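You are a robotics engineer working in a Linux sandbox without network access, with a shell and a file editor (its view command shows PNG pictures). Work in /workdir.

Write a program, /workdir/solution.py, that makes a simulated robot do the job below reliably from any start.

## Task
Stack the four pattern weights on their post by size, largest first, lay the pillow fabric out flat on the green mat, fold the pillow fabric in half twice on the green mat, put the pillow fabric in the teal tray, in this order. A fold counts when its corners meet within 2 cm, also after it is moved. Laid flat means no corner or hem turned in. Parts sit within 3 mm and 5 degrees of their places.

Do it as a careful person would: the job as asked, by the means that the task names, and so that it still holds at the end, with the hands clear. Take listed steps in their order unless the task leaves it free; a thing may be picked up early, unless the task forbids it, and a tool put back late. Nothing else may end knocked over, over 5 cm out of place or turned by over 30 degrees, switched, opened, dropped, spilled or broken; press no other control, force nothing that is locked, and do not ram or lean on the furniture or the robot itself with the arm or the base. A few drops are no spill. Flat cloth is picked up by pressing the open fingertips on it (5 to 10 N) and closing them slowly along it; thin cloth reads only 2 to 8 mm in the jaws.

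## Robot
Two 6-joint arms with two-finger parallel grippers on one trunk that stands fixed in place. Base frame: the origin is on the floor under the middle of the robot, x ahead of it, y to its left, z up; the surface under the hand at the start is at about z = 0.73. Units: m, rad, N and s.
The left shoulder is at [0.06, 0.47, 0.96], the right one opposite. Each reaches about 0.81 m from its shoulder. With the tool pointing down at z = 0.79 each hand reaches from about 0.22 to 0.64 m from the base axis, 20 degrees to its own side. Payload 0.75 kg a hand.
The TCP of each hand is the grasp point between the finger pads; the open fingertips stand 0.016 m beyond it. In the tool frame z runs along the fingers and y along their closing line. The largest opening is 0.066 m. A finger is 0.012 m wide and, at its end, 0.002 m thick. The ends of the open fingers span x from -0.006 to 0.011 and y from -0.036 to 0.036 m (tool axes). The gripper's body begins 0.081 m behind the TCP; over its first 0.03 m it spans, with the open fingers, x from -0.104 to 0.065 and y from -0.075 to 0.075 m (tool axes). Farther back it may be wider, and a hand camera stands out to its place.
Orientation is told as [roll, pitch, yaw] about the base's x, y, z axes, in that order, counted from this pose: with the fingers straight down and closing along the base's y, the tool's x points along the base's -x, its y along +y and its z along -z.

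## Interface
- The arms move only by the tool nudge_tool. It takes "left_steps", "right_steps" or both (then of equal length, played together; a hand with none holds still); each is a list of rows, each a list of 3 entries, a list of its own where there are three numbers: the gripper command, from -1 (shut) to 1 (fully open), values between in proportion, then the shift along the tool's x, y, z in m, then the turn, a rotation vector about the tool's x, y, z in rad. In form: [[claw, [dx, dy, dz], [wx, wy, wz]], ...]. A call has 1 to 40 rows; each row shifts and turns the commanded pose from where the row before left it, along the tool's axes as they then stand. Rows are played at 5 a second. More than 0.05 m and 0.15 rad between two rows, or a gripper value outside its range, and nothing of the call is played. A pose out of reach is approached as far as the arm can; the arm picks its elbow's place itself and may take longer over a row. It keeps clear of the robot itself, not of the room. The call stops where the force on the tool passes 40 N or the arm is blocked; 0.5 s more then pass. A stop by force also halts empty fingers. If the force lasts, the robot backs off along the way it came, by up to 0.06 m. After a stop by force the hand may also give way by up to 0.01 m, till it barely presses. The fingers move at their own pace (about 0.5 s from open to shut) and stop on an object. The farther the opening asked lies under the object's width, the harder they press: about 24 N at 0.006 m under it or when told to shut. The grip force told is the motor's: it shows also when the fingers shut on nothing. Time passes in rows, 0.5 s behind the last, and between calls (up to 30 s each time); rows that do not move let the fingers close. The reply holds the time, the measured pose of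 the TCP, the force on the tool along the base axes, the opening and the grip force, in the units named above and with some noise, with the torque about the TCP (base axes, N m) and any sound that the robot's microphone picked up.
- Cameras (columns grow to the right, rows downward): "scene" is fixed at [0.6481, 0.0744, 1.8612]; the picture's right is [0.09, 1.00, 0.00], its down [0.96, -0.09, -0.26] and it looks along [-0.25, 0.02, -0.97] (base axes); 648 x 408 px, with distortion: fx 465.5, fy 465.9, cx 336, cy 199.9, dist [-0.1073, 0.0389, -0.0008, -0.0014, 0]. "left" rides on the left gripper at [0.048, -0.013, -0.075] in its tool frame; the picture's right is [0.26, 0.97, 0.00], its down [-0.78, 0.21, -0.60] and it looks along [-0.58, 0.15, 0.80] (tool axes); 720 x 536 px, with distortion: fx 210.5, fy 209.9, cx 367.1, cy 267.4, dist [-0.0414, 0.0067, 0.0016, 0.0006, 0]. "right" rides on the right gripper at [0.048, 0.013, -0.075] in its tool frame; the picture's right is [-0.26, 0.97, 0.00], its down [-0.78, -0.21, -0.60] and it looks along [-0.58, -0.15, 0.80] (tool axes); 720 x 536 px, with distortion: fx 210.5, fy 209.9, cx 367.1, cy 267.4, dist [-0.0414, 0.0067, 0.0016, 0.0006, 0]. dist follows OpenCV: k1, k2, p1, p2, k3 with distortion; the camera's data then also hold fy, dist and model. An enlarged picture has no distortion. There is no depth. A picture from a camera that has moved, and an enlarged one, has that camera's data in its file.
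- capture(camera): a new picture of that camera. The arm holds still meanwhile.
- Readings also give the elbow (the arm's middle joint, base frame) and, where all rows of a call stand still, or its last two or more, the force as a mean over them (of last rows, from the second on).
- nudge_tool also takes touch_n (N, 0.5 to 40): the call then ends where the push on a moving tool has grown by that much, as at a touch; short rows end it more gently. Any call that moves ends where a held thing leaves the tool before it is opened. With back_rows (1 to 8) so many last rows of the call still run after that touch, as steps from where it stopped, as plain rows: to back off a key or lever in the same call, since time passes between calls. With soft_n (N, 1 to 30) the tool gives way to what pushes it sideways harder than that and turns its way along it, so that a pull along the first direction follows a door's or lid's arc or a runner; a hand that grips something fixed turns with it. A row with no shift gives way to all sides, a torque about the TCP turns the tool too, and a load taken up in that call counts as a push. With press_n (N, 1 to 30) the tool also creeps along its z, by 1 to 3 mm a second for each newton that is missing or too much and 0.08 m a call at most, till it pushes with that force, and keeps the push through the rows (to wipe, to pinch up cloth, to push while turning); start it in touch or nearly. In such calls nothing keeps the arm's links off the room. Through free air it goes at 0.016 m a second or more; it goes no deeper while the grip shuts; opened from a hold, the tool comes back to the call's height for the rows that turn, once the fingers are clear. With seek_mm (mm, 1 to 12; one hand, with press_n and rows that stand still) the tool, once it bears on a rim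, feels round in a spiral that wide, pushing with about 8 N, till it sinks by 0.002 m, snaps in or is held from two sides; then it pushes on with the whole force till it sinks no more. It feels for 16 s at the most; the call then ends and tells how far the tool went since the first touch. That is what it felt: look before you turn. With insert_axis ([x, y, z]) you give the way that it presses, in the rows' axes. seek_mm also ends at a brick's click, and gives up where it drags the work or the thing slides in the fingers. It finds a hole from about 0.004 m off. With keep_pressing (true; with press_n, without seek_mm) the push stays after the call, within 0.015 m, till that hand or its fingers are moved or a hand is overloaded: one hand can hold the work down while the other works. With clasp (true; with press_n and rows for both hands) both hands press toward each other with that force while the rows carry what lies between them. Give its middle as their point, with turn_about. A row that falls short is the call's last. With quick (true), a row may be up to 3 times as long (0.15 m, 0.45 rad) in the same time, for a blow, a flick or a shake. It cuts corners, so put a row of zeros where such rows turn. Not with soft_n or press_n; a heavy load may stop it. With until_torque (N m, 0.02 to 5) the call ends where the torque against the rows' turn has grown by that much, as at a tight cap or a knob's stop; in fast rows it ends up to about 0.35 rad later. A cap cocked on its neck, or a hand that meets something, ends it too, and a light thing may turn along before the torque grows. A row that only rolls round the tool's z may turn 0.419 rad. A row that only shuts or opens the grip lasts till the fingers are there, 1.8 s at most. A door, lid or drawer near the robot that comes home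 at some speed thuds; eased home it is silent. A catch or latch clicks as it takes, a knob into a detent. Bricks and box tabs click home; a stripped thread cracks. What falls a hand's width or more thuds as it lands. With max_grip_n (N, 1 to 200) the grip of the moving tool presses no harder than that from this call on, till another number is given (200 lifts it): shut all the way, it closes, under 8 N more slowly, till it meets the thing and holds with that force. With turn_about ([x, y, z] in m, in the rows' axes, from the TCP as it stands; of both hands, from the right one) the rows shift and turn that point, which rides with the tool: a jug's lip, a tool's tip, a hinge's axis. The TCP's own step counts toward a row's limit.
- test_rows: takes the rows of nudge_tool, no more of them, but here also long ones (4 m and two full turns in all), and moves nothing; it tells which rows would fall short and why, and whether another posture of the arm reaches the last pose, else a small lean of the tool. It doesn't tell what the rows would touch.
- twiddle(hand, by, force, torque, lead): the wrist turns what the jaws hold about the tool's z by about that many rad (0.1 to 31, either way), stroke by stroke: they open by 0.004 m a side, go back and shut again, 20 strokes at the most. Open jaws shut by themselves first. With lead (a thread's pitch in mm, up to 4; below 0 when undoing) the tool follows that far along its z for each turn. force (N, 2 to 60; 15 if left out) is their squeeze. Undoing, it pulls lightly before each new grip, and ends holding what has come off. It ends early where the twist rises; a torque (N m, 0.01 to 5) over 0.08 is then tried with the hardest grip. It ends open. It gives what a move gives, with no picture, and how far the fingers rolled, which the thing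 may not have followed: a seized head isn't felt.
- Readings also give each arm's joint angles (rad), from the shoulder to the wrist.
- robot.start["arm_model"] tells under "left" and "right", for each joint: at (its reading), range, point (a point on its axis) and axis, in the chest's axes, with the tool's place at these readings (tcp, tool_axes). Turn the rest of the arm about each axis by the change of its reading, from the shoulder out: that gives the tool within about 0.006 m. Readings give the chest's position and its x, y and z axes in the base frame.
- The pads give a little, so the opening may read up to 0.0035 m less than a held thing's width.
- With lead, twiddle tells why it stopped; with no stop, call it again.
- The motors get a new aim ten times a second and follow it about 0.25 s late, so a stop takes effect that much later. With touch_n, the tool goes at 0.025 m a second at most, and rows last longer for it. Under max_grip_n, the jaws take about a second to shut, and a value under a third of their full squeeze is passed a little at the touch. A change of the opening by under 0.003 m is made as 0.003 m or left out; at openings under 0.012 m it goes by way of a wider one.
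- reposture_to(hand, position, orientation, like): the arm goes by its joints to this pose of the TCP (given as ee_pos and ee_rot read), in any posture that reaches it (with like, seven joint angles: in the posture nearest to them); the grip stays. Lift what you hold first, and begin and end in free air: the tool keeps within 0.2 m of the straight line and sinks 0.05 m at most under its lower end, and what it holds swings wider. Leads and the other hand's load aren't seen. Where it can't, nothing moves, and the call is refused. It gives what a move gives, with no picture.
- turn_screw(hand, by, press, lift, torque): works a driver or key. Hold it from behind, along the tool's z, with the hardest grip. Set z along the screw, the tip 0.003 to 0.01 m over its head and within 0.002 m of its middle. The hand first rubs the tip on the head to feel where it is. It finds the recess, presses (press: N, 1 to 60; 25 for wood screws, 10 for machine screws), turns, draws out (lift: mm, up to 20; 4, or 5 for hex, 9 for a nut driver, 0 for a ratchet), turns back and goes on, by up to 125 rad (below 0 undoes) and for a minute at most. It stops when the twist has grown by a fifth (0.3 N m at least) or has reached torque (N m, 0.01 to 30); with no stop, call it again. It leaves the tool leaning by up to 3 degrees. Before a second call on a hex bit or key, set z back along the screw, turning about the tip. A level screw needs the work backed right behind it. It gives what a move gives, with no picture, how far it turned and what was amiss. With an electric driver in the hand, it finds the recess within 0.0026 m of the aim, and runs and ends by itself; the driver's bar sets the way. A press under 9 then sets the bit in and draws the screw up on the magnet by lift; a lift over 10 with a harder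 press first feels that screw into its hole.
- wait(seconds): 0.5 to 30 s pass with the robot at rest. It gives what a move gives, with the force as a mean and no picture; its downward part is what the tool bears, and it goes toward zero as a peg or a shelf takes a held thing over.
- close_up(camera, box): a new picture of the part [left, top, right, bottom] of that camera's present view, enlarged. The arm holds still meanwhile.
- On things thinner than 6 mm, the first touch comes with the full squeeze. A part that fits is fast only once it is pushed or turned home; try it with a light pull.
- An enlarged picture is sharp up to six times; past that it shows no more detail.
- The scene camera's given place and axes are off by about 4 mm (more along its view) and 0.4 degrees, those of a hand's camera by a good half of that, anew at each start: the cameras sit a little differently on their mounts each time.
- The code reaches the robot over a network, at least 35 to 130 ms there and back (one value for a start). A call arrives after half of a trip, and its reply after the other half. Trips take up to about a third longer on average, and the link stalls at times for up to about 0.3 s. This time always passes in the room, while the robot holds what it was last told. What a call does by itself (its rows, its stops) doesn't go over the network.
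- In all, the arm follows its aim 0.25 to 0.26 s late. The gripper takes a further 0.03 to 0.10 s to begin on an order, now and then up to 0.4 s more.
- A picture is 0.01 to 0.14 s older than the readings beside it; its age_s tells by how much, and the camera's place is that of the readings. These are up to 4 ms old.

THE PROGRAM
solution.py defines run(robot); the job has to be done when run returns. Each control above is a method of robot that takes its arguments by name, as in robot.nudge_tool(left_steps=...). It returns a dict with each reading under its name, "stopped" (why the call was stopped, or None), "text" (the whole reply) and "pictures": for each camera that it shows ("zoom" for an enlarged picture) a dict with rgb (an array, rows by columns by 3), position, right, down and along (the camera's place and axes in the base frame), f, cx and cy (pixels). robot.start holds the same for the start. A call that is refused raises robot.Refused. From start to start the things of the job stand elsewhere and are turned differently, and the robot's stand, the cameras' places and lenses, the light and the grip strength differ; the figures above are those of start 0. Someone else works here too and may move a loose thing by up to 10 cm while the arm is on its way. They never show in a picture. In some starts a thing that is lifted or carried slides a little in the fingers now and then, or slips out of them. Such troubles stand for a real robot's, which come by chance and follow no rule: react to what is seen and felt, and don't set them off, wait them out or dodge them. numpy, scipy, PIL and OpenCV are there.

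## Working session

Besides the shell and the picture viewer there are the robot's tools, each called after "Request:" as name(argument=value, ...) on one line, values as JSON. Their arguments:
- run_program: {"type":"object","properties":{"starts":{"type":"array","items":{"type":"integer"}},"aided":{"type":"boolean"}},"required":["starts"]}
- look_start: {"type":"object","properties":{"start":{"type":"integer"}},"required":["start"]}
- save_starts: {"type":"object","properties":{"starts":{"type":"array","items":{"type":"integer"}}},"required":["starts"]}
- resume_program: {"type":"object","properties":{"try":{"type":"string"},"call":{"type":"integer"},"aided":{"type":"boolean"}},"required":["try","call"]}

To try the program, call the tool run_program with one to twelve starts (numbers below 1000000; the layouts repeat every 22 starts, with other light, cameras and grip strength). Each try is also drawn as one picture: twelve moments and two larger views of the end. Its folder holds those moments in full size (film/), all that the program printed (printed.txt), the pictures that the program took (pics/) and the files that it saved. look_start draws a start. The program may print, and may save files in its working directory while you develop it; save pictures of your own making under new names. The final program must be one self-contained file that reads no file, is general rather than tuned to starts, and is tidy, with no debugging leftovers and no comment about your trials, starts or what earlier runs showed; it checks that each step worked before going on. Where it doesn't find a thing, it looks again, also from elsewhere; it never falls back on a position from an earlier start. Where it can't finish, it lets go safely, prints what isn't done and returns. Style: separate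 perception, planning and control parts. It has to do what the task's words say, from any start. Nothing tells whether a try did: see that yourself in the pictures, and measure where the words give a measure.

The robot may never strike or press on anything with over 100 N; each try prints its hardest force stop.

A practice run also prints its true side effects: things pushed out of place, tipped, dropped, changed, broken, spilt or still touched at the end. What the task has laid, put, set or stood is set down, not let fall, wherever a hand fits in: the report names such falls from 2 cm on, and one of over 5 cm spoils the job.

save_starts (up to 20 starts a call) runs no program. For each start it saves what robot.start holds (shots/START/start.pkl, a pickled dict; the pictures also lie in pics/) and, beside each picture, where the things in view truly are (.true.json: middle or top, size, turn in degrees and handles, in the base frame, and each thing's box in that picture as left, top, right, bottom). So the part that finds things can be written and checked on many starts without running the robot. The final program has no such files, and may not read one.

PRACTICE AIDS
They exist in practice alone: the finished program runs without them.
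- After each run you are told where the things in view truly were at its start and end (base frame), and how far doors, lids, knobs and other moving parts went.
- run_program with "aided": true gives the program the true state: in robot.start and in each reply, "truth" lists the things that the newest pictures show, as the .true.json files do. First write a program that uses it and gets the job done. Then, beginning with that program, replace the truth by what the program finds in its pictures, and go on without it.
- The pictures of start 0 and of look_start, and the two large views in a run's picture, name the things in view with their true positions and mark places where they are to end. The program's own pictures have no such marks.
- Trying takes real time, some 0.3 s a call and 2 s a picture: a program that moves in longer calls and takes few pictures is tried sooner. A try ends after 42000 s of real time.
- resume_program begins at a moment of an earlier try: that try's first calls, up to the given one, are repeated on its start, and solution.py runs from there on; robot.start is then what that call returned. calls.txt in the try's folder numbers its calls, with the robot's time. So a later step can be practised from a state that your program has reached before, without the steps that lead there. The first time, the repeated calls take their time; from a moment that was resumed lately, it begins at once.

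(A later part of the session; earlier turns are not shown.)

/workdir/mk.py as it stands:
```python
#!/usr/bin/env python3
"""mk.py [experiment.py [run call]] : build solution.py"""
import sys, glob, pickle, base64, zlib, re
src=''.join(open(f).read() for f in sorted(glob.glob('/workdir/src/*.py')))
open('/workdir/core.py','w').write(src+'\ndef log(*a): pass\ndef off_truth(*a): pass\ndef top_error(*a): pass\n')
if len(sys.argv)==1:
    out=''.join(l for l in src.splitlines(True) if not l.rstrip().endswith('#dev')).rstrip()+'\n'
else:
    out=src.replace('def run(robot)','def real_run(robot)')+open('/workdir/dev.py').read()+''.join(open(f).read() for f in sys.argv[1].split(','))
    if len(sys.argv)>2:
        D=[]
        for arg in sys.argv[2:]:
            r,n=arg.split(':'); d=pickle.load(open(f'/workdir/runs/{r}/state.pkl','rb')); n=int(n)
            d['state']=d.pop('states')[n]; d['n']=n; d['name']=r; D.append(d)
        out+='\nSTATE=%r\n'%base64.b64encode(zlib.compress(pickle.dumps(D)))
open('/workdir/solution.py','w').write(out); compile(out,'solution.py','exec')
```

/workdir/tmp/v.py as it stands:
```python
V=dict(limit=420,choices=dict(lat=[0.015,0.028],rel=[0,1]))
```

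```bash
cd /workdir && cat src/40_fabric_plan.py
```

```text
# How far inside the rim the fingertips are set down, how wide they open, and the angle from a tip's
# middle line to the pleat that they raise.
Bite = namedtuple("Bite", "margin opening slant")
HEAP_BITE = Bite(0.008, 0.05, 0.0)
# Where a hand has a corner, along and across the corner's middle line, and how it is turned from that line.
Grip = namedtuple("Grip", "offset skew")
HANGING_GRIP = Grip(np.array([0.022, 0.0]), 0.0)
# How much fabric the jaws gather, how hard they press on it, how far they shut, and between which openings
# they then hold a clean pleat: a thinner one lacks a layer, and a thicker one is bunched.
Pleat = namedtuple("Pleat", "width push grip thickness")
CREASE_PLEAT = Pleat(PLEAT_WIDTH, 7.0, 0.001, (0.0013, 0.004))
END_PLEAT = Pleat(0.054, 8.0, FABRIC_GRIP, (0.00215, 0.0052))
PACKET_PLEAT = Pleat(0.038, 10.0, FABRIC_GRIP, (0.0028, 0.0058))
# At the strip's end: how far inside its open and its creased side the hands take it,
# and how far they lean away from each other.
END_INSET = {True: 0.014, False: 0.02}
END_LEAN = {"left": 0.3, "right": 0.45}
# On the way into the tray a packet's upper half creeps back and outward; the second fold allows for this much of it.
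CARRYING_CREEP = np.array([0.002, -0.002])


def hem_bite(hand, way):
    """The bite that gathers the end of a hem which both hands will hold, and will lay down going ahead (1) or back (-1)."""
    return Bite(0.01, PLEAT_WIDTH, -way * SIDE[hand] * np.pi / 4)


def plan_pinch(arm, table, place, facing, opening, twist, lean=(0, 0)):
    """The pose that sets both fingertips on the fabric about a place, and what it costs."""
    pose, cost = hand_pose(arm, above(place, table.floor_at(place)), facing, table.obstacles, opening, twist,
                           level=True, inside=table.vessels.get(table.vessel_at(place)), lean=lean)
    return raised(pose, 0.001 + 0.004 * abs(pose.axes[2, 0])), cost


def plan_bite(arm, table, tip, bite, swing=0.0):
    """The pose in which to pinch a tip that will then be turned by some angle, and what it costs."""
    edges = heading(bearing(tip.inward) + np.array([-np.pi / 4, np.pi / 4]))
    outward = bearing(arm.outward(tip.place))
    facing = heading(outward + min((wrapped(bearing(tip.inward) + bite.slant + half - outward) for half in (0, np.pi)),
                                   key=lambda twist: max(1.3 * abs(twist), abs(twist + swing))))
    for freedom in (1.5, 0.2):
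        place = tip.place + (bite.margin + bite.opening / 2 * np.abs(edges @ leftward(facing))) @ edges
        pose, cost = plan_pinch(arm, table, place, facing, bite.opening, freedom)
        facing = facing_of(pose)
    return pose, cost


def grip_on(corner, pose):
    return Grip(np.array([corner.inward, leftward(corner.inward)]) @ (pose.point[:2] - corner.place),
                bearing(facing_of(pose)) - bearing(corner.inward))


def plan_release(arm, table, grip, corner):
    """The pose in which a hand has a held corner in a given place."""
    place = corner.place + grip.offset @ [corner.inward, leftward(corner.inward)]
    return plan_pinch(arm, table, place, heading(bearing(corner.inward) + grip.skew), PLEAT_WIDTH, 0.8)[0]


def plan_scoop(arm, table, seen, side, width):
    """The pose with one fingertip on the mat before the packet's closed end, and the other on its four layers.
    These hold together best away from its open side, which is given."""
    ahead, way = seen.box.axes.T
    end = seen.nearest(seen.rim_toward(way) - P['lat'] * SIDE[side] * ahead)
    point, axes = plan_pinch(arm, table, end + (0.005 - width / 2) * way, ahead, width, 0.0)[0]
    return Pose(point, turn(-0.06 * np.r_[ahead, 0]) @ axes)


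def plan_tray_entry(tray, side):
    """The poses through which the hand draws the packet over the tray's nearer end wall and onto its floor.

    Its open side, which is given, keeps away from the side wall. The fingers end up leaning, so that they clear
    the far wall and the held end falls outward."""
    ahead = tray.axes[:, 0]
    return [Pose(above(tray.place((-(0.01 + P['lat'] / 2) * SIDE[side], past - tray.size[1] / 2)), height), turn(lean * np.r_[ahead, 0]) @ hand_axes(ahead))
            for past, height, lean in ((-0.05, 0.09, 0.0), (0.04, 0.1, 0.0), (0.15, 0.09, 0.2), (0.205, 0.03, 0.35), (0.207, 0.013, 0.35))]


def plan_heap_grip(arms, table, seen, tried):
    """The hand and the place on its rim by which to lift a heap of fabric, away from places tried in vain.

    In the basket the fingers have most room at the middle of a side. Fabric that lies folded is taken well inside
    its rim, where the fingertips meet the uppermost layer alone."""
    tips = seen.corners() + seen.tips()
    if table.vessel_at(seen.middle) == "basket":
        floor = table.vessels["basket"].outline.grown(-0.012)
        tips = [Tip(floor.place(side * floor.size / 2 + aside * leftward(side)), -floor.axes @ side, np.pi + 3 * abs(aside))
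                for side, aside in product(heading(np.arange(4) * np.pi / 2), (-0.035, -0.012, 0.012, 0.035))]
    elif seen.is_folded():
        tips = [Tip(seen.middle - 0.04 * inward, inward, np.pi / 2) for inward in heading(np.arange(8) * np.pi / 4)]

    def cost(option):
        hand, tip = option
        return (0.03 * plan_bite(arms[hand], table, tip, HEAP_BITE)[1] + 0.5 * abs(tip.angle - np.pi / 2)
                + 2 * abs(table.mat.local(tip.place)[1]) + 0.8 * tip.place[0]
                + 0.2 * sum(length(tip.place - place) < 0.015 for place in tried))

    return min(product(HANDS, tips), key=cost)


def crowding(table, spot):
    """By how much the flat fabric on a spot would come too near to what stands around."""
    rim = np.linspace(spot.corners, np.roll(spot.corners, 1, axis=0), 16)
    return max(0.015 - clearance(table.obstacles, above(rim)).min(), 0)


def plan_spot(table):
    """Where the flat fabric is to lie: on the mat, near the robot, and clear of what stands around."""
    mat, tall = table.mat, [thing for thing in table.obstacles if thing.height > 0.02]

    def cost(spot):
        elbow_room = clearance(tall, above(spot.corners))
        return (30 * crowding(table, spot) + 30 * max(0.015 - mat.depth(spot.corners).min(), 0)
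                + 30 * np.sum(np.maximum(0.09 - elbow_room, 0) ** 2) + abs(spot.middle[0] - 0.46) + 3 * spot.yaw ** 2
                + 0.5 * abs(mat.local(spot.middle)[1]))

    return min((Rectangle(mat.place((x, y)), FABRIC_SIZE, mat.yaw + yaw) for x, y, yaw in product(
        np.arange(-0.04, 0.041, 0.01), np.arange(-0.05, 0.051, 0.005), np.arange(-0.2, 0.21, 0.04))), key=cost)


def next_corner(arms, table, seen, points, keepers):
    """Once the fabric has been trailed away from the robot by two points, of which the keepers' are corners: the hand
    that is to keep its corner, at best the last one, and the corner that shares a long hem with that, or None if it is hidden."""
    def chord(keeper, tip):
        return length(above(tip.place) - points[keeper])

    options = [(keeper, tip) for keeper, tip in product(keepers, seen.tips())
               if tip.angle < 2.1 and tip.place[0] < seen.rim[:, 0].min() + 0.08
               and max(0.29, chord(OTHER[keeper], tip) - 0.02) < chord(keeper, tip) < 0.45
               and plan_bite(arms[OTHER[keeper]], table, tip, hem_bite(OTHER[keeper], -1))[1] < 10]
    return min(options, key=lambda option: abs(chord(*option) - HEM_SPAN - 0.03) + 0.05 * (option[0] != keepers[-1]),
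               default=(keepers[0], None))


def plan_relay(arms, table, seen, ways):
    """By which hem to lay spread fabric down again, far (1) or near (-1), after some ways have been tried in vain:
    the better one, unless that does not help; None if it had better be unfurled afresh."""
    options = [way for way in (-1, 1) if seen.is_spread() and len(ways) < 5 and all(
        plan_bite(arms[hand], table, corner, hem_bite(hand, way))[1] < 10 for hand, corner in seen.hem(way).items())]
    return min(options, key=lambda way: seen.disorder(way) + 0.02 * ways.count(way), default=None)


def plan_stretch(seen, line):
    """The strokes, by hand, that draw the fabric taut between a right and a left corner."""
    right, left = (seen.corners()[index] for index in line)
    pull = unit(left.place - right.place) * np.clip(seen.shortfall(line) / 2 + 0.004, 0.005, 0.04)
    return {hand: (corner.place + 0.035 * corner.inward, SIDE[hand] * pull) for hand, corner in zip(HANDS, (left, right))}


def plan_stroke(arm, table, place, shift):
    """The pose in which shut fingertips begin a stroke, and what it costs."""
    floor, inside = table.floor_at(place), table.vessels.get(table.vessel_at(place))
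    pose, cost = max((hand_pose(arm, above(end, floor), None, table.obstacles, STROKING_JAWS, 1.5, inside=inside)
                      for end in (place, place + shift)), key=lambda option: option[1])
    return Pose(above(place, floor + 0.002), pose.axes), cost


def plan_rub(arms, table, seen, index):
    """How to roll a turned-in corner open: the hand that rubs outward over it, its shift, and where both hands
    begin, as the other one holds the fabric down; None if they cannot get there."""
    hand, corner, outward = HANDS[index < 2], seen.corners()[index].place, seen.box.diagonals[index]
    plans = {OTHER[hand]: plan_stroke(arms[OTHER[hand]], table, corner - 0.28 * outward, np.zeros(2)),
             hand: plan_stroke(arms[hand], table, corner - 0.035 * outward, 0.065 * outward)}
    if max(cost for _, cost in plans.values()) < 10:
        return hand, 0.065 * outward, {side: pose for side, (pose, _) in plans.items()}
    return None


def plan_crease_grips(arms, table, seen):
    """The poses that pinch the flat fabric near the middles of its short hems; None if they are out of reach."""
    middles = np.array([corner.place for corner in seen.corners()])[np.array([(2, 3), (0, 1)])].mean(1)
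    grips = {}
    for hand, middle in zip(HANDS, middles):
        inward = SIDE[hand] * unit(middles[1] - middles[0])
        end = next(place for place in middle + np.arange(-0.03, 0.2, 0.001)[:, None] * inward if seen.depth(place) > 0)
        grips[hand], cost = plan_pinch(arms[hand], table, end + 0.03 * inward, inward, CREASE_PLEAT.width, 0.0)
        log('cost', cost, grips[hand].point, grips[hand].axes[:, 2])  #dev
        if cost > 10:
            return None
    return grips


def plan_trail(grips, ahead):
    """The poses through which two hands lift the fabric by its crease, and trail it down toward the robot:
    so far that both halves are drawn straight."""
    middle = (grips["left"].point + grips["right"].point) / 2
    stations = [(0.0, 0.17), (0.135, 0.17), (0.12, 0.143), (0.05, 0.123), (0.0, 0.08), (-0.05, 0.02), (-0.12, 0.008)]
    paths = {hand: [] for hand in HANDS}
    for (way, height), (hand, grip) in product(stations, grips.items()):
        place = middle[:2] + way * ahead
        tilt = turn(-np.clip(3 * (place[0] - 0.47), 0, 0.7) * np.r_[leftward(ahead), 0])
        paths[hand].append(Pose(above(place, height) + grip.point - middle, tilt @ grip.axes))
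    return {hand: path[:2] for hand, path in paths.items()}, {hand: path[2:] for hand, path in paths.items()}


def turning_stages(table, lying, goal):
    """The places through which folded fabric is slid and turned to a goal, giving way sideways to what stands around."""
    stages = []
    for share in np.linspace(0, 1, 12):
        stage = Rectangle((1 - share) * lying.middle + share * goal.middle, lying.size, (1 - share) * lying.yaw + share * goal.yaw)
        room = min(share, 1 - share) * 0.2
        stages.append(min((stage._replace(middle=stage.middle + [0, aside]) for aside in np.linspace(-room, room, 21)),
                          key=lambda option: 30 * crowding(table, option) + length(option.middle - stage.middle)))
    return stages


def plan_strip_turn(arms, table, lying, side):
    """The poses through which shut fingertips turn the strip, till the end that lay on one side points at the robot."""
    goal = Rectangle(np.array([0.504, 0.005 + table.mat.middle[1] / 4]), None, SIDE[side] * 1.59)
    paths = {hand: [] for hand in HANDS}
    for stage, hand in product(turning_stages(table, lying, goal), HANDS):
        place = stage.place((0.0, SIDE[hand] * (0.135 if hand == side else 0.083)))
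        facing = heading(stage.yaw - goal.yaw / 2 - 0.75 * SIDE[hand])
        pose, _ = hand_pose(arms[hand], above(place, 0.002), facing, table.obstacles, STROKING_JAWS, lean=0.3 * arms[hand].outward(place))
        paths[hand].append(raised(pose, 0.005 * length(pose.axes[2, :2])))
    return paths


def plan_end_grips(seen, side):
    """The poses with one fingertip on the mat before the strip's near end and the other on both its layers,
    and the way along the strip. Its open side is given."""
    corners = seen.hem(-1)
    across = unit(corners["left"].place - corners["right"].place)
    ahead, grips = -leftward(across), {}
    for hand, corner in corners.items():
        inward = -SIDE[hand] * across
        place = corner.place + END_INSET[hand == side] * inward
        edge = (seen.nearest(place + 0.004 * inward - 0.005 * ahead) - place) @ ahead
        grips[hand] = Pose(above(place + (edge + END_PLEAT.width / 2 - 0.006) * ahead, 0.0045),
                           turn(-0.05 * np.r_[across, 0]) @ hand_axes(across, END_LEAN[hand], inward))
    return grips, ahead


def plan_end_carry(arms, table, grips, middle, ahead, stations):
    """The poses through which both hands carry the strip's end. A station tells how far the end goes ahead of
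    a place, how high it is, and how far the fingers point back, so that the end will fall forward."""
    across, half = leftward(ahead), 0.505 * length(grips["left"].point - grips["right"].point)
    paths = {hand: [] for hand in HANDS}
    for (way, height, tilt), hand in product(stations, HANDS):
        point = above(middle + way * ahead + SIDE[hand] * half * across, height)
        options = [Pose(point, turn(back * np.r_[across, 0]) @ hand_axes(across, END_LEAN[hand] + more, -SIDE[hand] * across))
                   for back in np.arange(tilt, -0.31, -0.05) for more in (0.0, 0.07, 0.14)]
        paths[hand].append(next((pose for pose in options if arms[hand].overreach(*pose) < -0.004), options[-1]))
    return paths


def plan_end_place(lower, points, side, overhang, thickness):
    """From the strip's far half and the hands that hold its near end: its loose corner, and the middle of the place
    where that end belongs. The less its lower layer stood out, and the thicker the pleat is at the creased side,
    the farther the end will spring."""
    corners = {hand: lower.tip_toward(np.array([1.0, SIDE[hand]])).place for hand in HANDS}
    ahead = unit(sum(corners[hand] - points[hand][:2] for hand in HANDS))
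    corner = LooseCorner(corners[side], np.array([-ahead, -SIDE[side] * leftward(ahead)]))
    spring = 0.7 * np.clip(0.01 - overhang, -0.006, 0.004) + 2.5 * max(thickness - 0.003, 0.0)
    middle = np.array([spring, END_INSET[True] + 0.5 * length(points["left"] - points["right"])])
    return corner, corner.place + (middle - CARRYING_CREEP) @ corner.axes


def over_corner(corner, inward, height):
    """An upright hand at some way inside a packet's loose corner, with its jaws closing along the long hems."""
    return Pose(above(corner.place + inward @ corner.axes, height), hand_axes(-leftward(corner.axes[0])))


def plan_end_press(arm, corner):
    """The way by which shut fingertips come down from behind on the packet's open end, near its loose corner."""
    points = [above(corner.place + (back, 0.011) @ corner.axes, height)
              for back, height in ((0.05, 0.04), (0.045, 0.02), (0.016, 0.016), (0.016, 0.005))]
    return [Pose(point, reaching(arm, points[-1], -leftward(corner.axes[0])).axes) for point in points]


def plan_tug(packet, corner):
    """The poses that pin the packet's inner layer, where it stands out at the closed end, and that bear on the uppermost one."""
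    along, inward = corner.axes
    places = {"left": packet.tip_toward(0.6 * along - inward).place + [-0.014, 0.008] @ corner.axes,
              "right": corner.place + [0.07, 0.016] @ corner.axes}
    return {hand: Pose(above(place, 0.003), hand_axes(-leftward(along), 0.33, -SIDE[hand] * along)) for hand, place in places.items()}


def plan_corner_looks(corner):
    """Two poses from which a hand's camera looks down on a loose corner, past the walls of a tray."""
    return [shifted(over_corner(corner, (back, 0.025), 0.1), -0.05 * leftward(corner.axes[0])) for back in (0.02, 0.11)]


def plan_packet_turn(arm, table, lying):
    """The poses through which the left hand's open fingertips turn the packet, till it lies before the tray
    with its closed end toward that."""
    tray, mat = table.vessels["teal tray"].outline, table.mat
    place = mat.place(np.clip(mat.local(tray.place((0.0, -0.34))), (-0.115, -0.13), (0.05, 0.13)))
    return [plan_pinch(arm, table, stage.middle, heading(stage.yaw - 0.2), FULL_OPENING, 0.0)[0]
            for stage in turning_stages(table, lying, Rectangle(place, None, tray.yaw - np.pi / 2))]


def held_across(spot, ahead, span, height):
    """Both hands' points when they hold an edge across a spot, some way ahead of its middle."""
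    return {hand: above(spot.place((ahead, SIDE[hand] * span / 2)), height) for hand in HANDS}


def landing(drop, height):
    """For fabric that hangs down by a drop: how far short of its place and how high the held edge
    goes on the way down, so that the rest trails out behind it."""
    return [(drop + 0.05, drop + 0.04), (drop + 0.05, drop + 0.015), (0.78 * drop, 0.78 * drop),
            (0.03, 0.02 + height), (0.0, height)]


def plan_carry(arms, table, facings, stations):
    """Each holding hand's poses through stations, which tell the fingertips' points by hand.

    Two hands that hold the fabric up lean away from each other, so that they keep clear of it."""
    paths = {hand: [] for hand in stations[0]}
    for station in stations:
        middle = np.mean(list(station.values()), axis=0)
        for hand, point in station.items():
            lean = unit((middle - point)[:2]) * max(point[2] - TABLE_Z, 1.2 - 7 * length((middle - point)[:2]))
            outward = bearing(arms[hand].outward(point))
            facing = heading(outward + np.clip(wrapped(bearing(facings[hand]) - outward), -2.4, 2.4))
            paths[hand].append(hand_pose(arms[hand], point, facing, table.obstacles, 0.03, 0.3, lean=lean,
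                                         inside=table.vessels.get(table.vessel_at(point)))[0])
    return paths
```

```bash
cd /workdir && cat src/20_fabric_view.py
```

```text
def orange_coloured(rgb):
    hue, saturation, _ = hue_saturation_value(rgb)
    glaring = (rgb[..., 0] > 225) & (rgb[..., 1] < 0.8 * rgb[..., 0])  # the red is cut off, so the colour pales
    return (hue > 5) & (hue < 28) & (saturation > 0.4) & (tint(rgb) > 0.13) | glaring & (saturation > 0.3)


def print_of(rgb):
    """The print's figure: high on its lavender leaves, low on its orange ground."""
    light = np.log(np.float32(rgb) + 12)
    return cv2.GaussianBlur(light[..., 2] - light[..., 0], (0, 0), 1.5)


def best_match(picture, pattern):
    """How well a pattern fits into a picture at best, and at which row and column."""
    _, score, _, (column, row) = cv2.minMaxLoc(cv2.matchTemplate(picture, pattern, cv2.TM_CCOEFF_NORMED))
    return score, row, column


def millimetres(grid):
    """A grid that is told in millimetres, as a two-way array of places."""
    return 0.001 * np.moveaxis(grid, 0, -1)


def printed(top):
    """Where a map shows the orange and lavender print."""
    _, saturation, value = hue_saturation_value(top.rgb)
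    tints, orange = tint(top.rgb), orange_coloured(top.rgb)
    if top.area(orange) < 2e-4:
        return np.zeros_like(orange)
    bright = value > 0.4 * np.median(value[orange])
    mask = (tints > np.median(tints[orange]) - 0.27) & (bright | (saturation > 0.35))
    mask &= cv2.dilate(np.uint8(orange & bright), top.disc(0.036)) > 0
    return top.opened(top.closed(mask, 0.003), 0.003)


def fabric_patches(top):
    """The parts of a map that show the print, largest first."""
    return top.patches(printed(top), 4e-4)


def mirror_line(view, place, across):
    """How far the fabric's middle line passes from a place, in a direction across it; None if it does not show.

    The print is mirrored about that line."""
    top = TopView(view, place, 0.09, 0.001, 0.002)
    figure, shown = print_of(top.rgb), cv2.erode(np.uint8(printed(top)), top.disc(0.004))
    layers, matches = np.dstack([figure, shown]), []
    for slant in np.linspace(-0.16, 0.16, 9):
        axes = heading(bearing(across) + slant + np.array([0, np.pi / 2]))
        strip = top.sample(place[:2] + millimetres(np.mgrid[-60:61, -50:51:2]) @ axes, layers)
        for offset in range(-25, 26):
            ahead, behind = strip[63 + offset:96 + offset], strip[25 + offset:58 + offset][::-1]
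            both = ahead[..., 1] * behind[..., 1] > 0.99
            if both.sum() > 250:
                matches.append((np.corrcoef(ahead[both, 0], behind[both, 0])[0, 1], offset, slant))
    score, offset, slant = max(matches, default=(0, 0, 0))
    log('NOTE axis', round(score, 2), offset, round(slant, 2))  #dev
    return 0.001 * offset if score > 0.6 else None


Tip = namedtuple("Tip", "place inward angle")


def hem_corners(right, left, way):
    """The corners at the ends of a far (1) or a near (-1) hem, by the hand on their side."""
    across = unit(left - right)
    return {hand: Tip(place, unit(way * leftward(across) - SIDE[hand] * across), np.pi / 2)
            for hand, place in (("right", right), ("left", left))}


class Silhouette:
    """The fabric's outline on the table."""

    SPACING = 0.002
    HEMS = {-1: (0, 3), 1: (1, 2)}  # the near and the far one, as lines from a right corner to a left one
    DIAGONALS = ((0, 2), (1, 3))
    OPEN_CORNER = 0.026  # the most bluntness that an open corner shows

    def __init__(self, top, patch):
        self.top = top
        self.area = top.area(patch)
        self.middle = top.places[patch].mean(0)
        rim = ndimage.gaussian_filter1d(top.outline(patch), 1.5, axis=0, mode="wrap")
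        run = np.r_[0, np.cumsum(length(np.diff(rim, axis=0)))]
        self.rim = np.stack([np.interp(np.arange(0, run[-1], self.SPACING), run, part) for part in rim.T], -1)
        self.box = Rectangle.around(self.rim)

    def depth(self, place):
        """How far a place lies inside the outline; negative outside."""
        return cv2.pointPolygonTest(np.float32(self.rim), (float(place[0]), float(place[1])), True)

    def stretch(self, place, distance):
        """The rim from a place on for some way: anticlockwise, or back if the distance is negative."""
        steps = np.arange(int(abs(distance) / self.SPACING) + 1) * int(np.sign(distance))
        return self.rim[(np.argmin(length(self.rim - place)) + steps) % len(self.rim)]

    def tip_at(self, place):
        ahead, behind = (unit(self.stretch(place, way)[-1] - place) for way in (0.045, -0.045))
        angle = (bearing(behind) - bearing(ahead)) % (2 * np.pi)
        return Tip(place, heading(bearing(ahead) + angle / 2), angle)

    def tip_toward(self, direction):
        return self.tip_at(self.rim[np.argmax(self.rim @ direction)])

    def tips(self):
        """The outline's pointed places, anticlockwise."""
        angles = np.array([self.tip_at(place).angle for place in self.rim])
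        sharpest = angles == ndimage.minimum_filter1d(angles, 31, mode="wrap")
        return [self.tip_at(place) for place in self.rim[sharpest & (angles < 2.3)]]

    def corners(self):
        """The four outermost tips: near right, far right, far left, near left."""
        return [self.tip_toward(outward) for outward in self.box.diagonals]

    def nearest(self, place):
        return self.rim[np.argmin(length(self.rim - place[:2]))]

    def rim_toward(self, direction):
        """Where a line from the middle leaves the outline."""
        return self.rim[np.argmax(unit(self.rim - self.middle) @ direction)]

    def hem(self, way):
        """The corners of the far (1) or the near (-1) hem, by the hand on their side."""
        return hem_corners(*(self.corners()[index].place for index in self.HEMS[way]), way)

    def bluntness(self, place, outward):
        """How broad a corner's very end is: a corner that is turned in or under ends in a straight edge."""
        end = self.rim[length(self.rim - place) < 0.05] - place
        ways = heading(bearing(outward) + np.linspace(-0.2, 0.2, 5))
        return max(np.ptp(end[end @ way > (end @ way).max() - 0.003] @ leftward(way)) for way in ways)

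    def corner_print(self, index):
        """The print in a corner by the millimetre; rows run along the long hem."""
        hems = [self.stretch(self.corners()[index].place, way * (-1) ** index)[12:] for way in (-0.07, 0.07)]
        axes = np.array([unit(hem[-1] - hem[0]) for hem in hems])
        normals = leftward(axes.T).T
        meeting = np.linalg.lstsq(normals, np.sum(normals * np.mean(hems, axis=1), axis=1), rcond=None)[0]
        return print_of(self.top.sample(meeting + millimetres(np.mgrid[:125, :54]) @ axes))

    def corner_figure(self):
        """The print that all four corners show."""
        return np.median([self.corner_print(index) for index in range(4)], axis=0)

    def open_corners(self):
        """Which corners lie open. The print is mirrored, so an open corner shows the same figure as another."""
        prints = [self.corner_print(index)[4:50, 4:50] for index in range(4)]
        likeness = [max(best_match(other, own[3:-3, 3:-3])[0] for other in prints if other is not own) for own in prints]
        bluntness = [self.bluntness(corner.place, outward) for corner, outward in zip(self.corners(), self.box.diagonals)]
        return (np.array(likeness) > 0.55) & (np.array(bluntness) < self.OPEN_CORNER)

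    def shortfall(self, line):
        """By how much two corners lie nearer to each other than on the flat fabric."""
        flat, corners = Rectangle(self.middle, FABRIC_SIZE, 0.0).corners, self.corners()
        return length(flat[line[0]] - flat[line[1]]) - length(corners[line[0]].place - corners[line[1]].place)

    def worst_shortfall(self):
        return max(self.shortfall((index - 1, index)) for index in range(4))

    def disorder(self, way):
        """Zero for a far (1) or near (-1) hem that lies at full length with open corners, and more the worse it lies."""
        line = self.HEMS[way]
        return 0.03 * np.sum(~self.open_corners()[list(line)]) + max(self.shortfall(line) - 0.02, 0)

    def deepest_dent(self):
        """How far the rim falls back behind the straight lines from corner to corner."""
        places = np.array([corner.place for corner in self.corners()])
        return max(-self.depth(place) for place in np.linspace(places, np.roll(places, 1, axis=0), 30).reshape(-1, 2))

    def is_spread(self):
        return self.area > 0.09 and min(map(self.shortfall, self.HEMS.values())) < 0.075

    def is_folded(self):
        return not self.is_spread() and self.area > 0.82 * self.box.size.prod()

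    def is_flat(self):
        """The near hem has to be the straightest, as the first fold will hide it."""
        return (self.area > 0.972 * FABRIC_SIZE.prod() and self.open_corners().all() and self.deepest_dent() < 0.017
                and self.worst_shortfall() < 0.02 and self.shortfall(self.HEMS[-1]) < 0.014)


def tip_near(view, tip, spread=0.022):
    """A tip of the fabric as a closer picture shows it; as it was, if it is not to be seen."""
    top = TopView(view, tip.place, 0.13, 0.001, 0.002)
    for patch in fabric_patches(top)[:1]:
        rim = Silhouette(top, patch).rim
        near = rim[length(rim - tip.place) < spread]
        if len(near):
            return tip._replace(place=near[np.argmin(near @ tip.inward)])
    return tip


def lower_layers_end(strip, figure):
    """On which side and how far the lower layer stands out at the end of a strip that lies with its hems on the far
    side; None if the upper layer's corners are not at the strip's."""
    right, left = (best_match(strip.corner_print(index)[:74], figure[8:56, 10:44]) for index in strip.HEMS[1])
    log('NOTE ends', np.round([right, left], 2).tolist())  #dev
    if min(right[0], left[0]) < 0.8:
        return None
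    return "right" if right[1] > left[1] else "left", 0.001 * abs(right[1] - left[1])


# Where the four corners of a packet lie, and the ways from there along its long and its short hems.
LooseCorner = namedtuple("LooseCorner", "place axes")


def loose_corner(packet, side):
    """The loose corner of a packet that lies with its closed end to the left, and was folded open on a given side."""
    axes = np.array([packet.box.axes[:, 1], -SIDE[side] * packet.box.axes[:, 0]])
    return LooseCorner(packet.tip_toward(-axes.sum(0)).place, axes)


def outermost_corners(rim, corner):
    """The corners that stand out at a packet's loose corner, from the one farthest along to the one farthest across."""
    rim = rim[length(rim - corner.place) < 0.035]
    return rim[np.argmin(rim @ corner.axes.T @ [[1, 1, 0.35], [0.35, 1, 1]], axis=0)]


def corners_in(view, corner, floor):
    """The outermost corners as a close picture shows them; None if it does not."""
    top = TopView(view, corner.place, 0.06, 0.0005, floor + 0.003)
    for patch in fabric_patches(top)[:1]:
        return above(outermost_corners(top.outline(patch), corner), floor + 0.001)
    return None


def print_place(view, corner, figure, first, last):
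    """Find the rows of a flat corner's figure between two distances from its short hem on a packet. Tells how well
    they fit, how many millimetres along and across the loose corner they put their own, and how they are turned."""
    def fit(yaw):
        places = corner.place + millimetres(np.mgrid[first - 20:last + 34, -16:84]) @ corner.axes @ turn(yaw * UP)[:2, :2]
        score, along, across = best_match(print_of(view.sample(above(places, 0.008))), figure[first:last, 4:])
        return score, along - 20, across - 20, yaw

    return max(map(fit, np.linspace(-0.2, 0.2, 9)))


def uppermost_corner(views, corner, figure):
    """The corner of a packet's uppermost layer, found by laying the print of a flat corner on it; None if it does not show."""
    def surface(along, across, yaw, height, sag, curl, flap):
        """The points of a corner, by the millimetre, that sags and then curls up toward its short hem, most at its tip."""
        rows, columns = grid = np.mgrid[:60, :36]
        slopes = (np.interp(rows, [19, 25, 41, 47], [curl, sag, sag, 0.0])
                  + flap * np.interp(rows, [19, 25], [1, 0]) * np.interp(columns, [0, 24], [1, 0]))
        short, rise = (np.cumsum(part[::-1], axis=0)[::-1] for part in (1 - np.cos(slopes), np.sin(slopes)))
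        places = millimetres(grid + np.array([along + short, across + 0 * short])) @ corner.axes @ turn(yaw * UP)[:2, :2]
        return above(corner.place + places) + 0.001 * (height + rise[..., None]) * UP

    def misfit(shape):
        shown = [print_of(view.sample(surface(*shape))) for view in views]
        return -np.mean([np.corrcoef(seen[part].ravel(), figure[part].ravel())[0, 1]
                         for seen, part in product(shown, (np.s_[2:16, 2:18], np.s_[2:25, 2:36], np.s_[2:60, 2:36]))])

    log('NOTE ruck', np.round(print_place(views[0], corner, figure, 45, 125), 2).tolist())  #dev
    if print_place(views[0], corner, figure, 45, 125)[0] < 0.6:  # it is rucked, and the next layer shows in its place
        return None
    flat = print_place(views[0], corner, figure, 26, 76)[1:]
    first = np.array(min((flat + rest for rest in product((4, 8, 12, 16), (-0.4, -0.1, 0.2), np.arange(-0.5, 1.3, 0.25), (0,))),
                         key=misfit))
    simplex = np.vstack([first, first + np.diag([1.5, 1.5, 0.04, 2, 0.15, 0.15, 0.2])])
    fit = minimize(misfit, first, method="Nelder-Mead", options=dict(initial_simplex=simplex, xatol=0.01))
    log('NOTE fit', round(-fit.fun, 2), fit.x[3:].round(1))  #dev
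    return surface(*fit.x)[0, 0] if fit.fun < -0.78 else None


def fabric_extent(view):
    """A rectangle around the fabric, wherever it is on the table; None if it is not to be seen."""
    top = TopView(view, WORK_AREA.middle, 0.75, 0.002, 0.02)
    patches = [patch for patch in fabric_patches(top)
               if top.area(patch) > 0.004 and WORK_AREA.depth(top.places[patch].mean(0)) > 0]
    return Rectangle.around(top.outline(patches[0])) if patches else None


# The lowest point of hanging fabric, and the bearing along which the fabric lies flat just above it.
HangingTip = namedtuple("HangingTip", "point plane")


def hanging_tip(views, region, heights):
    """The lowest tip of fabric that hangs over a region, between two heights, as all the pictures
    allow it; None if none hangs there."""
    step = 0.003
    local = np.array(list(product(*(np.arange(-half, half + step / 2, step) for half in region.size / 2))))
    points = np.array([above(region.place(local), height) for height in np.arange(*heights, step)])
    masks = [cv2.erode(cv2.dilate(255 * np.uint8(orange_coloured(view.rgb)), np.ones((13, 13))), np.ones((9, 9)))
             for view in views]
    filled = np.all([view.sample(points, mask) > 127 for view, mask in zip(views, masks)], axis=0)
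    levels = np.nonzero(filled.any(1))[0]
    levels = max(np.split(levels, 1 + np.nonzero(np.diff(levels) * step > 0.025)[0]), key=len)
    if len(levels) * step < 0.015:
        return None
    lowest, body = points[levels[0]][filled[levels[0]]][0], points[filled]
    end = body[(length(body - lowest) < 0.05) & (body[:, 2] < lowest[2] + 0.023), :2]
    middle = body[length(body - lowest) < 0.025, :2].mean(0)
    sights = np.array([bearing(middle - view.pose.point[:2]) for view in views])
    widths = np.ptp(end @ leftward(heading(sights).T), axis=0)
    planes = np.linspace(0, np.pi, 36, endpoint=False)
    misfit = length(0.004 + 0.044 * np.abs(np.sin(planes[:, None] - sights)) - widths)
    return HangingTip(np.r_[middle, lowest[2]], planes[np.argmin(misfit)])
```

```bash
cd /workdir && cat src/75_fabric.py
```

```text
def look_at_fabric(rig, table):
    """The fabric's silhouette, from an enlarged picture of wherever it lies."""
    for _ in range(3):
        extent = fabric_extent(rig.scene_view())
        if extent is not None:
            top = TopView(rig.scene_view(above(extent.grown(0.05).corners)), extent.middle,
                          length(extent.size) / 2 + 0.05, 0.001, table.floor_at(extent.middle) + 0.003)
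            for patch in fabric_patches(top):
                fab(); log('   seen', round(top.area(patch), 4), Silhouette(top, patch).box)  #dev
                return Silhouette(top, patch)
    raise Mishap("the fabric is not to be seen")


def look_afresh(rig, table):
    """Take the hands out of the way and see how everything stands; tells the fabric's silhouette."""
    park(rig)
    survey(rig, table)
    return look_at_fabric(rig, table)


def take_tip(rig, table, hand, tip, bite, later):
    """Pinch a tip of the fabric after a close look at it; its middle line is to run in another direction later.

    Tells the grip."""
    arm, swing = rig.arms[hand], wrapped(bearing(later) - bearing(tip.inward))
    pose, cost = plan_bite(arm, table, tip, bite, swing)
    if cost > 10:
        raise Mishap("a tip of the fabric is out of reach")
    if not travel(rig, {hand: pose}, bite.opening):
        raise Mishap("a hand was stopped on its way")
    if table.vessel_at(tip.place) == "basket":
        return gather(rig, hand, pose)
    tip = tip_near(rig.hand_view(hand), tip)
    closer, cost = plan_bite(arm, table, tip, bite, swing)
    log('closer', (1000 * (closer.point - pose.point)).round(), round(cost, 2))  #dev
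    return grip_on(tip, pinch(rig, hand, closer if cost < 10 else pose))


def span_of(rig):
    return float(length(rig.goal("left").point - rig.goal("right").point))


def hang_from(rig, hand, place):
    """Lift the fabric clear of everything by one hand, and bring it over a place."""
    arm, start = rig.arms[hand], rig.goal(hand)
    rig.move({hand: [reaching(arm, np.maximum(start.point, above(start.point, 0.15)), facing_of(start)),
                     reaching(arm, above(arm.within(start.point, 0.58), 0.56)),
                     reaching(arm, above(arm.within(place, 0.7), 0.55))]}, speed=0.24, rest=2)


def set_down(rig, table):
    """Lay whatever fabric the hands hold on the mat, and let go of it."""
    hands = [hand for hand in HANDS if rig.jaws[hand] <= FABRIC_GRIP]
    if len(hands) == 2:
        stations = [held_across(table.mat, -0.05, np.clip(span_of(rig), 0.22, 0.34), height) for height in (0.2, 0.02)]
        rig.move(plan_carry(rig.arms, table, {hand: facing_of(rig.goal(hand)) for hand in HANDS}, stations))
    elif hands:
        hand, = hands
        park(rig, [OTHER[hand]])
        hang_from(rig, hand, np.array([0.42, -0.15 * SIDE[hand]]))
        stations = [above(rig.goal(hand).point, 0.42)]
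        stations += [above(table.mat.place((-0.05, SIDE[hand] * way)), height) for way, height in ((0.1, 0.1), (0.12, 0.02))]
        rig.move({hand: [reaching(rig.arms[hand], point) for point in stations]})
    if hands:
        let_go(rig, hands, 0.05)


def hold_out(rig, table, spot, grips, way, stations):
    """Carry the held edge of the fabric through stations, as it is to be laid down going ahead (1) or back (-1)."""
    ahead, across = spot.axes.T
    facings = {hand: heading(bearing(-way * ahead - SIDE[hand] * across) + grips[hand].skew) for hand in HANDS}
    carry(rig, table, facings, [held_across(spot, *station) for station in stations], 0.15, rest=2)
    fab()  #dev


def sight_hanging_tip(rig, hand, twist):
    """Turn the hanging fabric, bring its lowest tip to the height of a level hand, and find it; None if it is gone."""
    arm, holder = rig.arms[hand], rig.arms[OTHER[hand]]
    top = rig.goal(OTHER[hand]).point
    region = Rectangle(top[:2], np.full(2, 0.22), bearing(arm.outward(top)))
    rig.move({hand: side_pose(arm, above(top, 0.28), 0.2)}, jaws={hand: FULL_OPENING})
    tip = hanging_tip([rig.hand_view(hand)], region._replace(size=region.size * [0, 1]), (0.01, 0.42))
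    if tip is None:
        return None
    rise = min(TABLE_Z + 0.15 - tip.point[2], TABLE_Z + 0.63 - top[2])
    height = tip.point[2] + rise - TABLE_Z
    facing = heading(bearing(holder.outward(top)) + twist)
    rig.move({OTHER[hand]: reaching(holder, top + rise * UP, facing)}, rest=2)
    views = []
    for aside in (-0.13, 0.22, 0.03):
        rig.move({hand: side_pose(arm, above(top, height + 0.05), 0.15, SIDE[hand] * aside)}, rest=1)
        views.append(rig.hand_view(hand, np.concatenate([above(region.grown(-0.03).corners, height + way)
                                                         for way in (-0.05, 0.04)])))
    return hanging_tip(views, region, (max(height - 0.06, 0.08), height + 0.05))


def take_hanging_corner(rig, hand):
    """Take the lowest corner of the fabric that hangs from the other hand, once it is turned edgeways
    to the jaws. Tells the way from grip to grip."""
    arm, holder, twist = rig.arms[hand], OTHER[hand], 0.0
    clear = side_pose(arm, above(rig.goal(holder).point, 0.28), 0.2)
    rig.swing(hand, clear)
    for tolerance in (0.55, 0.65, 0.9, 1.6, 1.6, 1.6):
        tip = sight_hanging_tip(rig, hand, twist)
        log('NOTE tip', tip_error(rig, hand, tip and tip.point))  #dev
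        if tip is None:
            twist = wrapped(2 * (twist + 0.7)) / 2
            continue
        askew = wrapped(2 * (tip.plane - bearing(arm.outward(tip.point)))) / 2
        log('NOTE', round(np.degrees(askew)))  #dev
        twist = wrapped(2 * (twist - askew)) / 2 if abs(twist - askew) > 2.2 else twist - askew
        if abs(askew) > tolerance:
            continue
        grip = tip.point + HANGING_GRIP.offset[0] * UP
        rig.move({hand: [side_pose(arm, grip, back) for back in (0.09, 0.03)]})
        rig.hand_view(hand)  #dev
        rig.steer(hand, side_pose(arm, grip, -0.016))
        rig.set_jaws({hand: AIR_GRIP}, rows=3)
        log('PINCHED', hand, rig.opening(hand))  #dev
        if rig.opening(hand) > AIR_GRIP + 0.0003:
            chord, grip = span_of(rig), grip + 0.05 * UP
            aslant = grip + (chord - 0.04) * unit([0, SIDE[holder], 1])
            rig.move({hand: side_pose(arm, grip), holder: reaching(rig.arms[holder], aslant, facing_of(rig.goal(holder)))})
            rig.swing(hand, side_pose(arm, grip + 0.02 * UP, lean=0.4))
            return chord
        rig.set_jaws({hand: FULL_OPENING})
        rig.move({hand: side_pose(arm, grip, 0.12)})
    rig.swing(hand, side_pose(arm, clear.point, lean=0.3))
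    raise Mishap("no corner of the fabric hangs free")


def trail_next_corner(rig, table, spot, keepers, chord):
    """Trail the fabric away from the robot, and let go with a hand that can then take a better corner.

    Tells that hand and the corner, or None for a hidden one."""
    hand, span = OTHER[keepers[0]], np.clip(chord - 0.012, 0.24, 0.44)
    grips = {keepers[0]: HANGING_GRIP, hand: Grip(None, bearing(facing_of(rig.goal(hand))) + SIDE[hand] * np.pi / 2)}
    lane = Rectangle(np.array([0.3, spot.middle[1] / 2]), None, 0.0)
    hold_out(rig, table, lane, grips, 0, [(0.12, span - 0.01, 0.4), (0.0, span, 0.4)])
    hold_out(rig, table, lane, grips, 0, [(0.0, span, 0.37), (0.31, span, 0.09)])
    keeper, corner = next_corner(rig.arms, table, look_at_fabric(rig, table), {hand: rig.goal(hand).point for hand in HANDS}, keepers)
    log('NOTE', round(1000 * chord), held_corners(rig), keeper[0], corner and which_corner(corner))  #dev
    hand = OTHER[keeper]
    carry(rig, table, {hand: facing_of(rig.goal(hand))}, [{hand: above(rig.goal(hand).point, 0.04)}])
    let_go(rig, [hand], 0.04)
    park(rig, [hand])
    return hand, corner


def shed(rig, table, spot, hand):
    """Stand the held hem on end under the hand that has just taken it, so that a flap that lay over it slides off."""
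    carry(rig, table, {side: facing_of(rig.goal(side)) for side in HANDS},
          [{side: above(rig.goal(side).point, 0.14) for side in HANDS},
           {side: above(spot.place((-0.02, SIDE[side] * 0.06)), 0.55 if side == hand else 0.23) for side in HANDS}], rest=3)
    fab()  #dev


def unfurl(rig, table, spot, hand):
    """Open out the fabric that a hand holds by any point. The other hand takes the corner that hangs lowest,
    and one of them then takes the next corner. Till that gives them a long hem, they go on by turns."""
    grips = {}
    for _ in range(4):
        if Spy.t > KEEP.get('limit', 1e9): raise StepFailed('time')  #dev
        hang_from(rig, hand, np.array([0.44, 0.03 * SIDE[hand]]))
        chord, grips[OTHER[hand]] = take_hanging_corner(rig, OTHER[hand]), HANGING_GRIP
        keepers = [OTHER[hand], hand] if hand in grips else [OTHER[hand]]
        hand, corner = trail_next_corner(rig, table, spot, keepers, chord)
        if corner is None:
            hand = OTHER[hand]
            continue
        grips[hand] = take_tip(rig, table, hand, corner, hem_bite(hand, -1), np.array([1.0, -SIDE[hand]]))
        shed(rig, table, spot, hand)
        seen = lay_out(rig, table, spot, grips, -1, HEM_SPAN + 0.015)
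        if seen.is_spread():
            return
        if seen.depth(rig.goal(hand).point) < -0.09:
            hand = OTHER[hand]
        let_go(rig, [OTHER[hand]], 0.04)
        park(rig, [OTHER[hand]])
    raise Mishap("the fabric shows no long hem")


def trail_out(rig, table, spot, grips, way, stations):
    """Hang the fabric up by the long hem in the hands and lower it through stations."""
    carry(rig, table, {hand: facing_of(rig.goal(hand)) for hand in HANDS},
          [{hand: np.maximum(rig.goal(hand).point, above(rig.goal(hand).point, 0.14)) for hand in HANDS}])
    hold_out(rig, table, spot, grips, way, [(0.0, stations[0][1] - 0.005, 0.38), stations[0]])
    hold_out(rig, table, spot, grips, way, stations[1:])


def lay_out(rig, table, spot, grips, way, span=HEM_SPAN):
    """Lay the fabric on its spot by the long hem in the hands, going ahead (1) or back (-1), and let go
    if it has spread. Tells its silhouette before that."""
    trail_out(rig, table, spot, grips, way, [(way * (0.14 - short), span, height) for short, height in landing(0.3, 0.024)])
    seen = look_at_fabric(rig, table)
    log('NOTE dis', round(1000 * seen.disorder(-way)), *map(which_corner, seen.hem(-way).values()))  #dev
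    if seen.is_spread():
        unpinch(rig, table, grips, hem_corners(*spot.corners[list(Silhouette.HEMS[way])], way))
    return seen


def take_hem(rig, table, spot, seen, way):
    """Take the far (1) or the near (-1) hem by both its ends; tells the grips."""
    ahead, across = spot.axes.T
    grips = {}
    for hand, corner in seen.hem(way).items():
        grips[hand] = take_tip(rig, table, hand, corner, hem_bite(hand, way), -way * ahead - SIDE[hand] * across)
        if len(grips) == 1:
            rig.move({hand: shifted(rig.goal(hand), -0.03 * SIDE[hand] * across)})
    log('grips', grips)  #dev
    return grips


def smooth(rig, table, seen):
    """Stretch slack lines and rub turned-in corners open, each once at most; tells the fabric's silhouette."""
    done = []
    while seen.is_spread():
        gaps(); log('NOTE', ''.join('xo'[int(o)] for o in seen.open_corners()), round(1000 * seen.deepest_dent()), round(1000 * table.mat.depth(seen.rim).min()))  #dev
        opened = seen.open_corners()
        slack = [line for line in (*seen.HEMS.values(), *seen.DIAGONALS)
                 if line not in done and seen.shortfall(line) > 0.012 and opened[list(line)].all()]
        tucked = [index for index in range(4) if index not in done and not opened[index]]
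        if seen.worst_shortfall() > 0.04 or opened.sum() < 2:
            break
        if tucked:
            done.append(tucked[0])
            plan = plan_rub(rig.arms, table, seen, tucked[0])
            log('NOTE rub', tucked[0], plan is not None)  #dev
            if plan:
                rub(rig, *plan)
        elif slack and opened.all():
            done.append(max(slack, key=seen.shortfall))
            log('NOTE stretch', *done[-1])  #dev
            stroke(rig, table, plan_stretch(seen, done[-1]))
        else:
            break
        seen = look_afresh(rig, table)
    return seen


def spread_out(rig, table, tried):
    """Get the fabric to lie flat on the mat, from whatever state it is in; tells its silhouette."""
    ways = []
    for _ in range(8):
        seen, spot = smooth(rig, table, look_afresh(rig, table)), plan_spot(table)
        if table.mat.depth(seen.rim).min() > -0.003 and seen.is_flat() and plan_crease_grips(rig.arms, table, seen):
            return seen
        if Spy.t > KEEP.get('limit', 1e9): raise StepFailed('time')  #dev
        way = plan_relay(rig.arms, table, seen, ways)
        if way:
            log('NOTE relay', way)  #dev
            ways.append(way)
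            if not lay_out(rig, table, spot, take_hem(rig, table, spot, seen, way), way).is_spread():
                raise Mishap("a corner has slipped out")
        else:
            hand, tip = plan_heap_grip(rig.arms, table, seen, tried)
            ways.clear()
            tried.append(tip.place)
            take_tip(rig, table, hand, tip, HEAP_BITE, tip.inward)
            unfurl(rig, table, spot, hand)
    raise Mishap("the fabric does not lie flat")
```

```bash
cd /workdir && cat e38.py; cat v.sh; cat tmp/cyc.py; for n in 152 153 154 155 156; do echo run $n; ls -d runs/${n}_* | wc -l; for d in runs/${n}_*; do tail -1 $d/calls.txt | cut -c1-40; done | tr '\n' ';'; echo; done
```

```text
def main(robot):
    rig=Rig(robot); table=Table(calibrate(rig)); KEEP.update(limit=V.get('limit',300),again=V.get('again',0),seed=V.get('seed',0)); CHOICES.update(V.get('choices',{})); P.update(V.get('P',{}))
    try:
        if V.get('weights'):
            stack_weights(rig,table); Q=np.array(Spy.truth['weight post']['centre'])
            log('NOTE W',[ss(1000*(np.array(Spy.truth[n+' pattern weight']['centre'])-[*Q[:2],0.73])) for n in ('large','medium','small','tiny')])
        put_fabric_away(rig,table,[]); log('NOTE DONE',round(Spy.t))
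    except StepFailed as e: log('NOTE FAILED',e)
#!/bin/bash
# v.sh experiment 'variant' run:call...
e=$1; echo "V=$2" > tmp/v.py; shift; shift; ./mk.py $e,tmp/v.py "$@"
import sys,re; sys.path.insert(0,'/workdir')
from ld import *
# cyc.py NNN... : table of unfurl cycles
rows=[]
for r in sum((runs(p+'_*') for p in sys.argv[1:]),[]):
    L=open(f'runs/{r}/log.txt').read().splitlines(); num=lambda l:int(l[1:].split()[0]); flats=0; cyc=0
    for i,l in enumerate(L):
        if 'NOTE FLAT' in l: flats+=1
        m=re.search(r'NOTE (\d+) l(\d):(\d+) r(\d):(\d+) ([lr]) (None|c(\d):(\d+))',l)
        if not m: continue
        cyc+=1; nxt=next((x for x in L[i+1:] if 'NOTE dis' in x or 'NOTE tip' in x or 'MISHAP' in x),'')
        d=re.search(r'dis (\d+) c(\d):(\d+) c(\d):(\d+)',nxt); after=next((x for x in L[L.index(nxt)+1:] if 'NOTE' in x),'') if d else ''
        spread=bool(d) and not ('NOTE tip' in after or 'no long hem' in after or 'FAILED' in after or 'hangs free' in after)
        rows.append((r,num(l),flats,cyc,int(m[1]),int(m[2]),int(m[3]),int(m[4]),int(m[5]),m[6],None if m[7]=='None' else (int(m[8]),int(m[9])),spread,d and int(d[1])))
pickle.dump(rows,open('tmp/cyc.pkl','wb'))
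from collections import Counter
for name,sel in (('first cycle',lambda x:x[3]==1),('first round, later cycles',lambda x:x[3]>1 and x[2]==0),('later rounds',lambda x:x[2]>0)):
    R=[x for x in rows if sel(x)]; C=Counter()
    for x in R:
        diag=max(x[6],x[8])<50 and abs(x[5]-x[7])==2; keeper=(x[5],x[6]) if x[9]=='l' else (x[7],x[8])
        k='None' if x[10] is None else 'nocorner' if x[10][1]>20 else 'long' if {keeper[0],x[10][0]} in ({0,1},{2,3}) else 'other'
        C[('diag' if diag else 'any', 'keeperbad' if keeper[1]>50 else k, 'SPREAD' if x[11] else '-')]+=1
    print(name,len(R),sum(x[11] for x in R)); [print('   ',k,v) for k,v in sorted(C.items())]
run 152
12
557 796.8 s close_up;394 541.7 s close_up;439 582.2 s nudge_tool;466 607.7 s close_up;448 642.4 s close_up;411 559.5 s close_up;349 479.4 s close_up;227 272.6 s capture;442 601.6 s nudge_tool;475 648.6 s close_up;332 470.4 s close_up;535 767.2 s close_up;
run 153
12
160 189.7 s capture;128 135.4 s capture;128 131.5 s capture;140 151.4 s capture;128 129.4 s capture;128 129.5 s capture;128 134.0 s capture;128 136.7 s capture;128 134.9 s capture;128 137.4 s capture;128 137.0 s capture;128 130.1 s capture;
run 154
12
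1297 1807.2 s nudge_tool;1249 1843.5 s nudge_tool;1286 1812.0 s capture;1282 1819.2 s close_up;343 461.6 s close_up;1050 1496.5 s close_up;1279 1960.8 s close_up;403 547.7 s close_up;361 536.6 s close_up;1365 1865.3 s close_up;1305 1849.3 s close_up;1309 1873.8 s close_up;
run 155
12
239 361.5 s close_up;189 247.5 s close_up;229 344.2 s close_up;483 617.9 s capture;279 386.8 s close_up;426 615.5 s capture;448 607.4 s capture;230 338.9 s close_up;484 612.6 s capture;451 613.7 s capture;477 609.1 s capture;478 619.0 s capture;
run 156
12
358 524.2 s nudge_tool;319 452.1 s close_up;303 442.9 s close_up;319 462.0 s close_up;398 576.7 s close_up;340 493.5 s close_up;308 458.2 s close_up;383 555.0 s close_up;412 610.4 s close_up;405 608.6 s close_up;364 492.8 s nudge_tool;351 511.6 s close_up;
```

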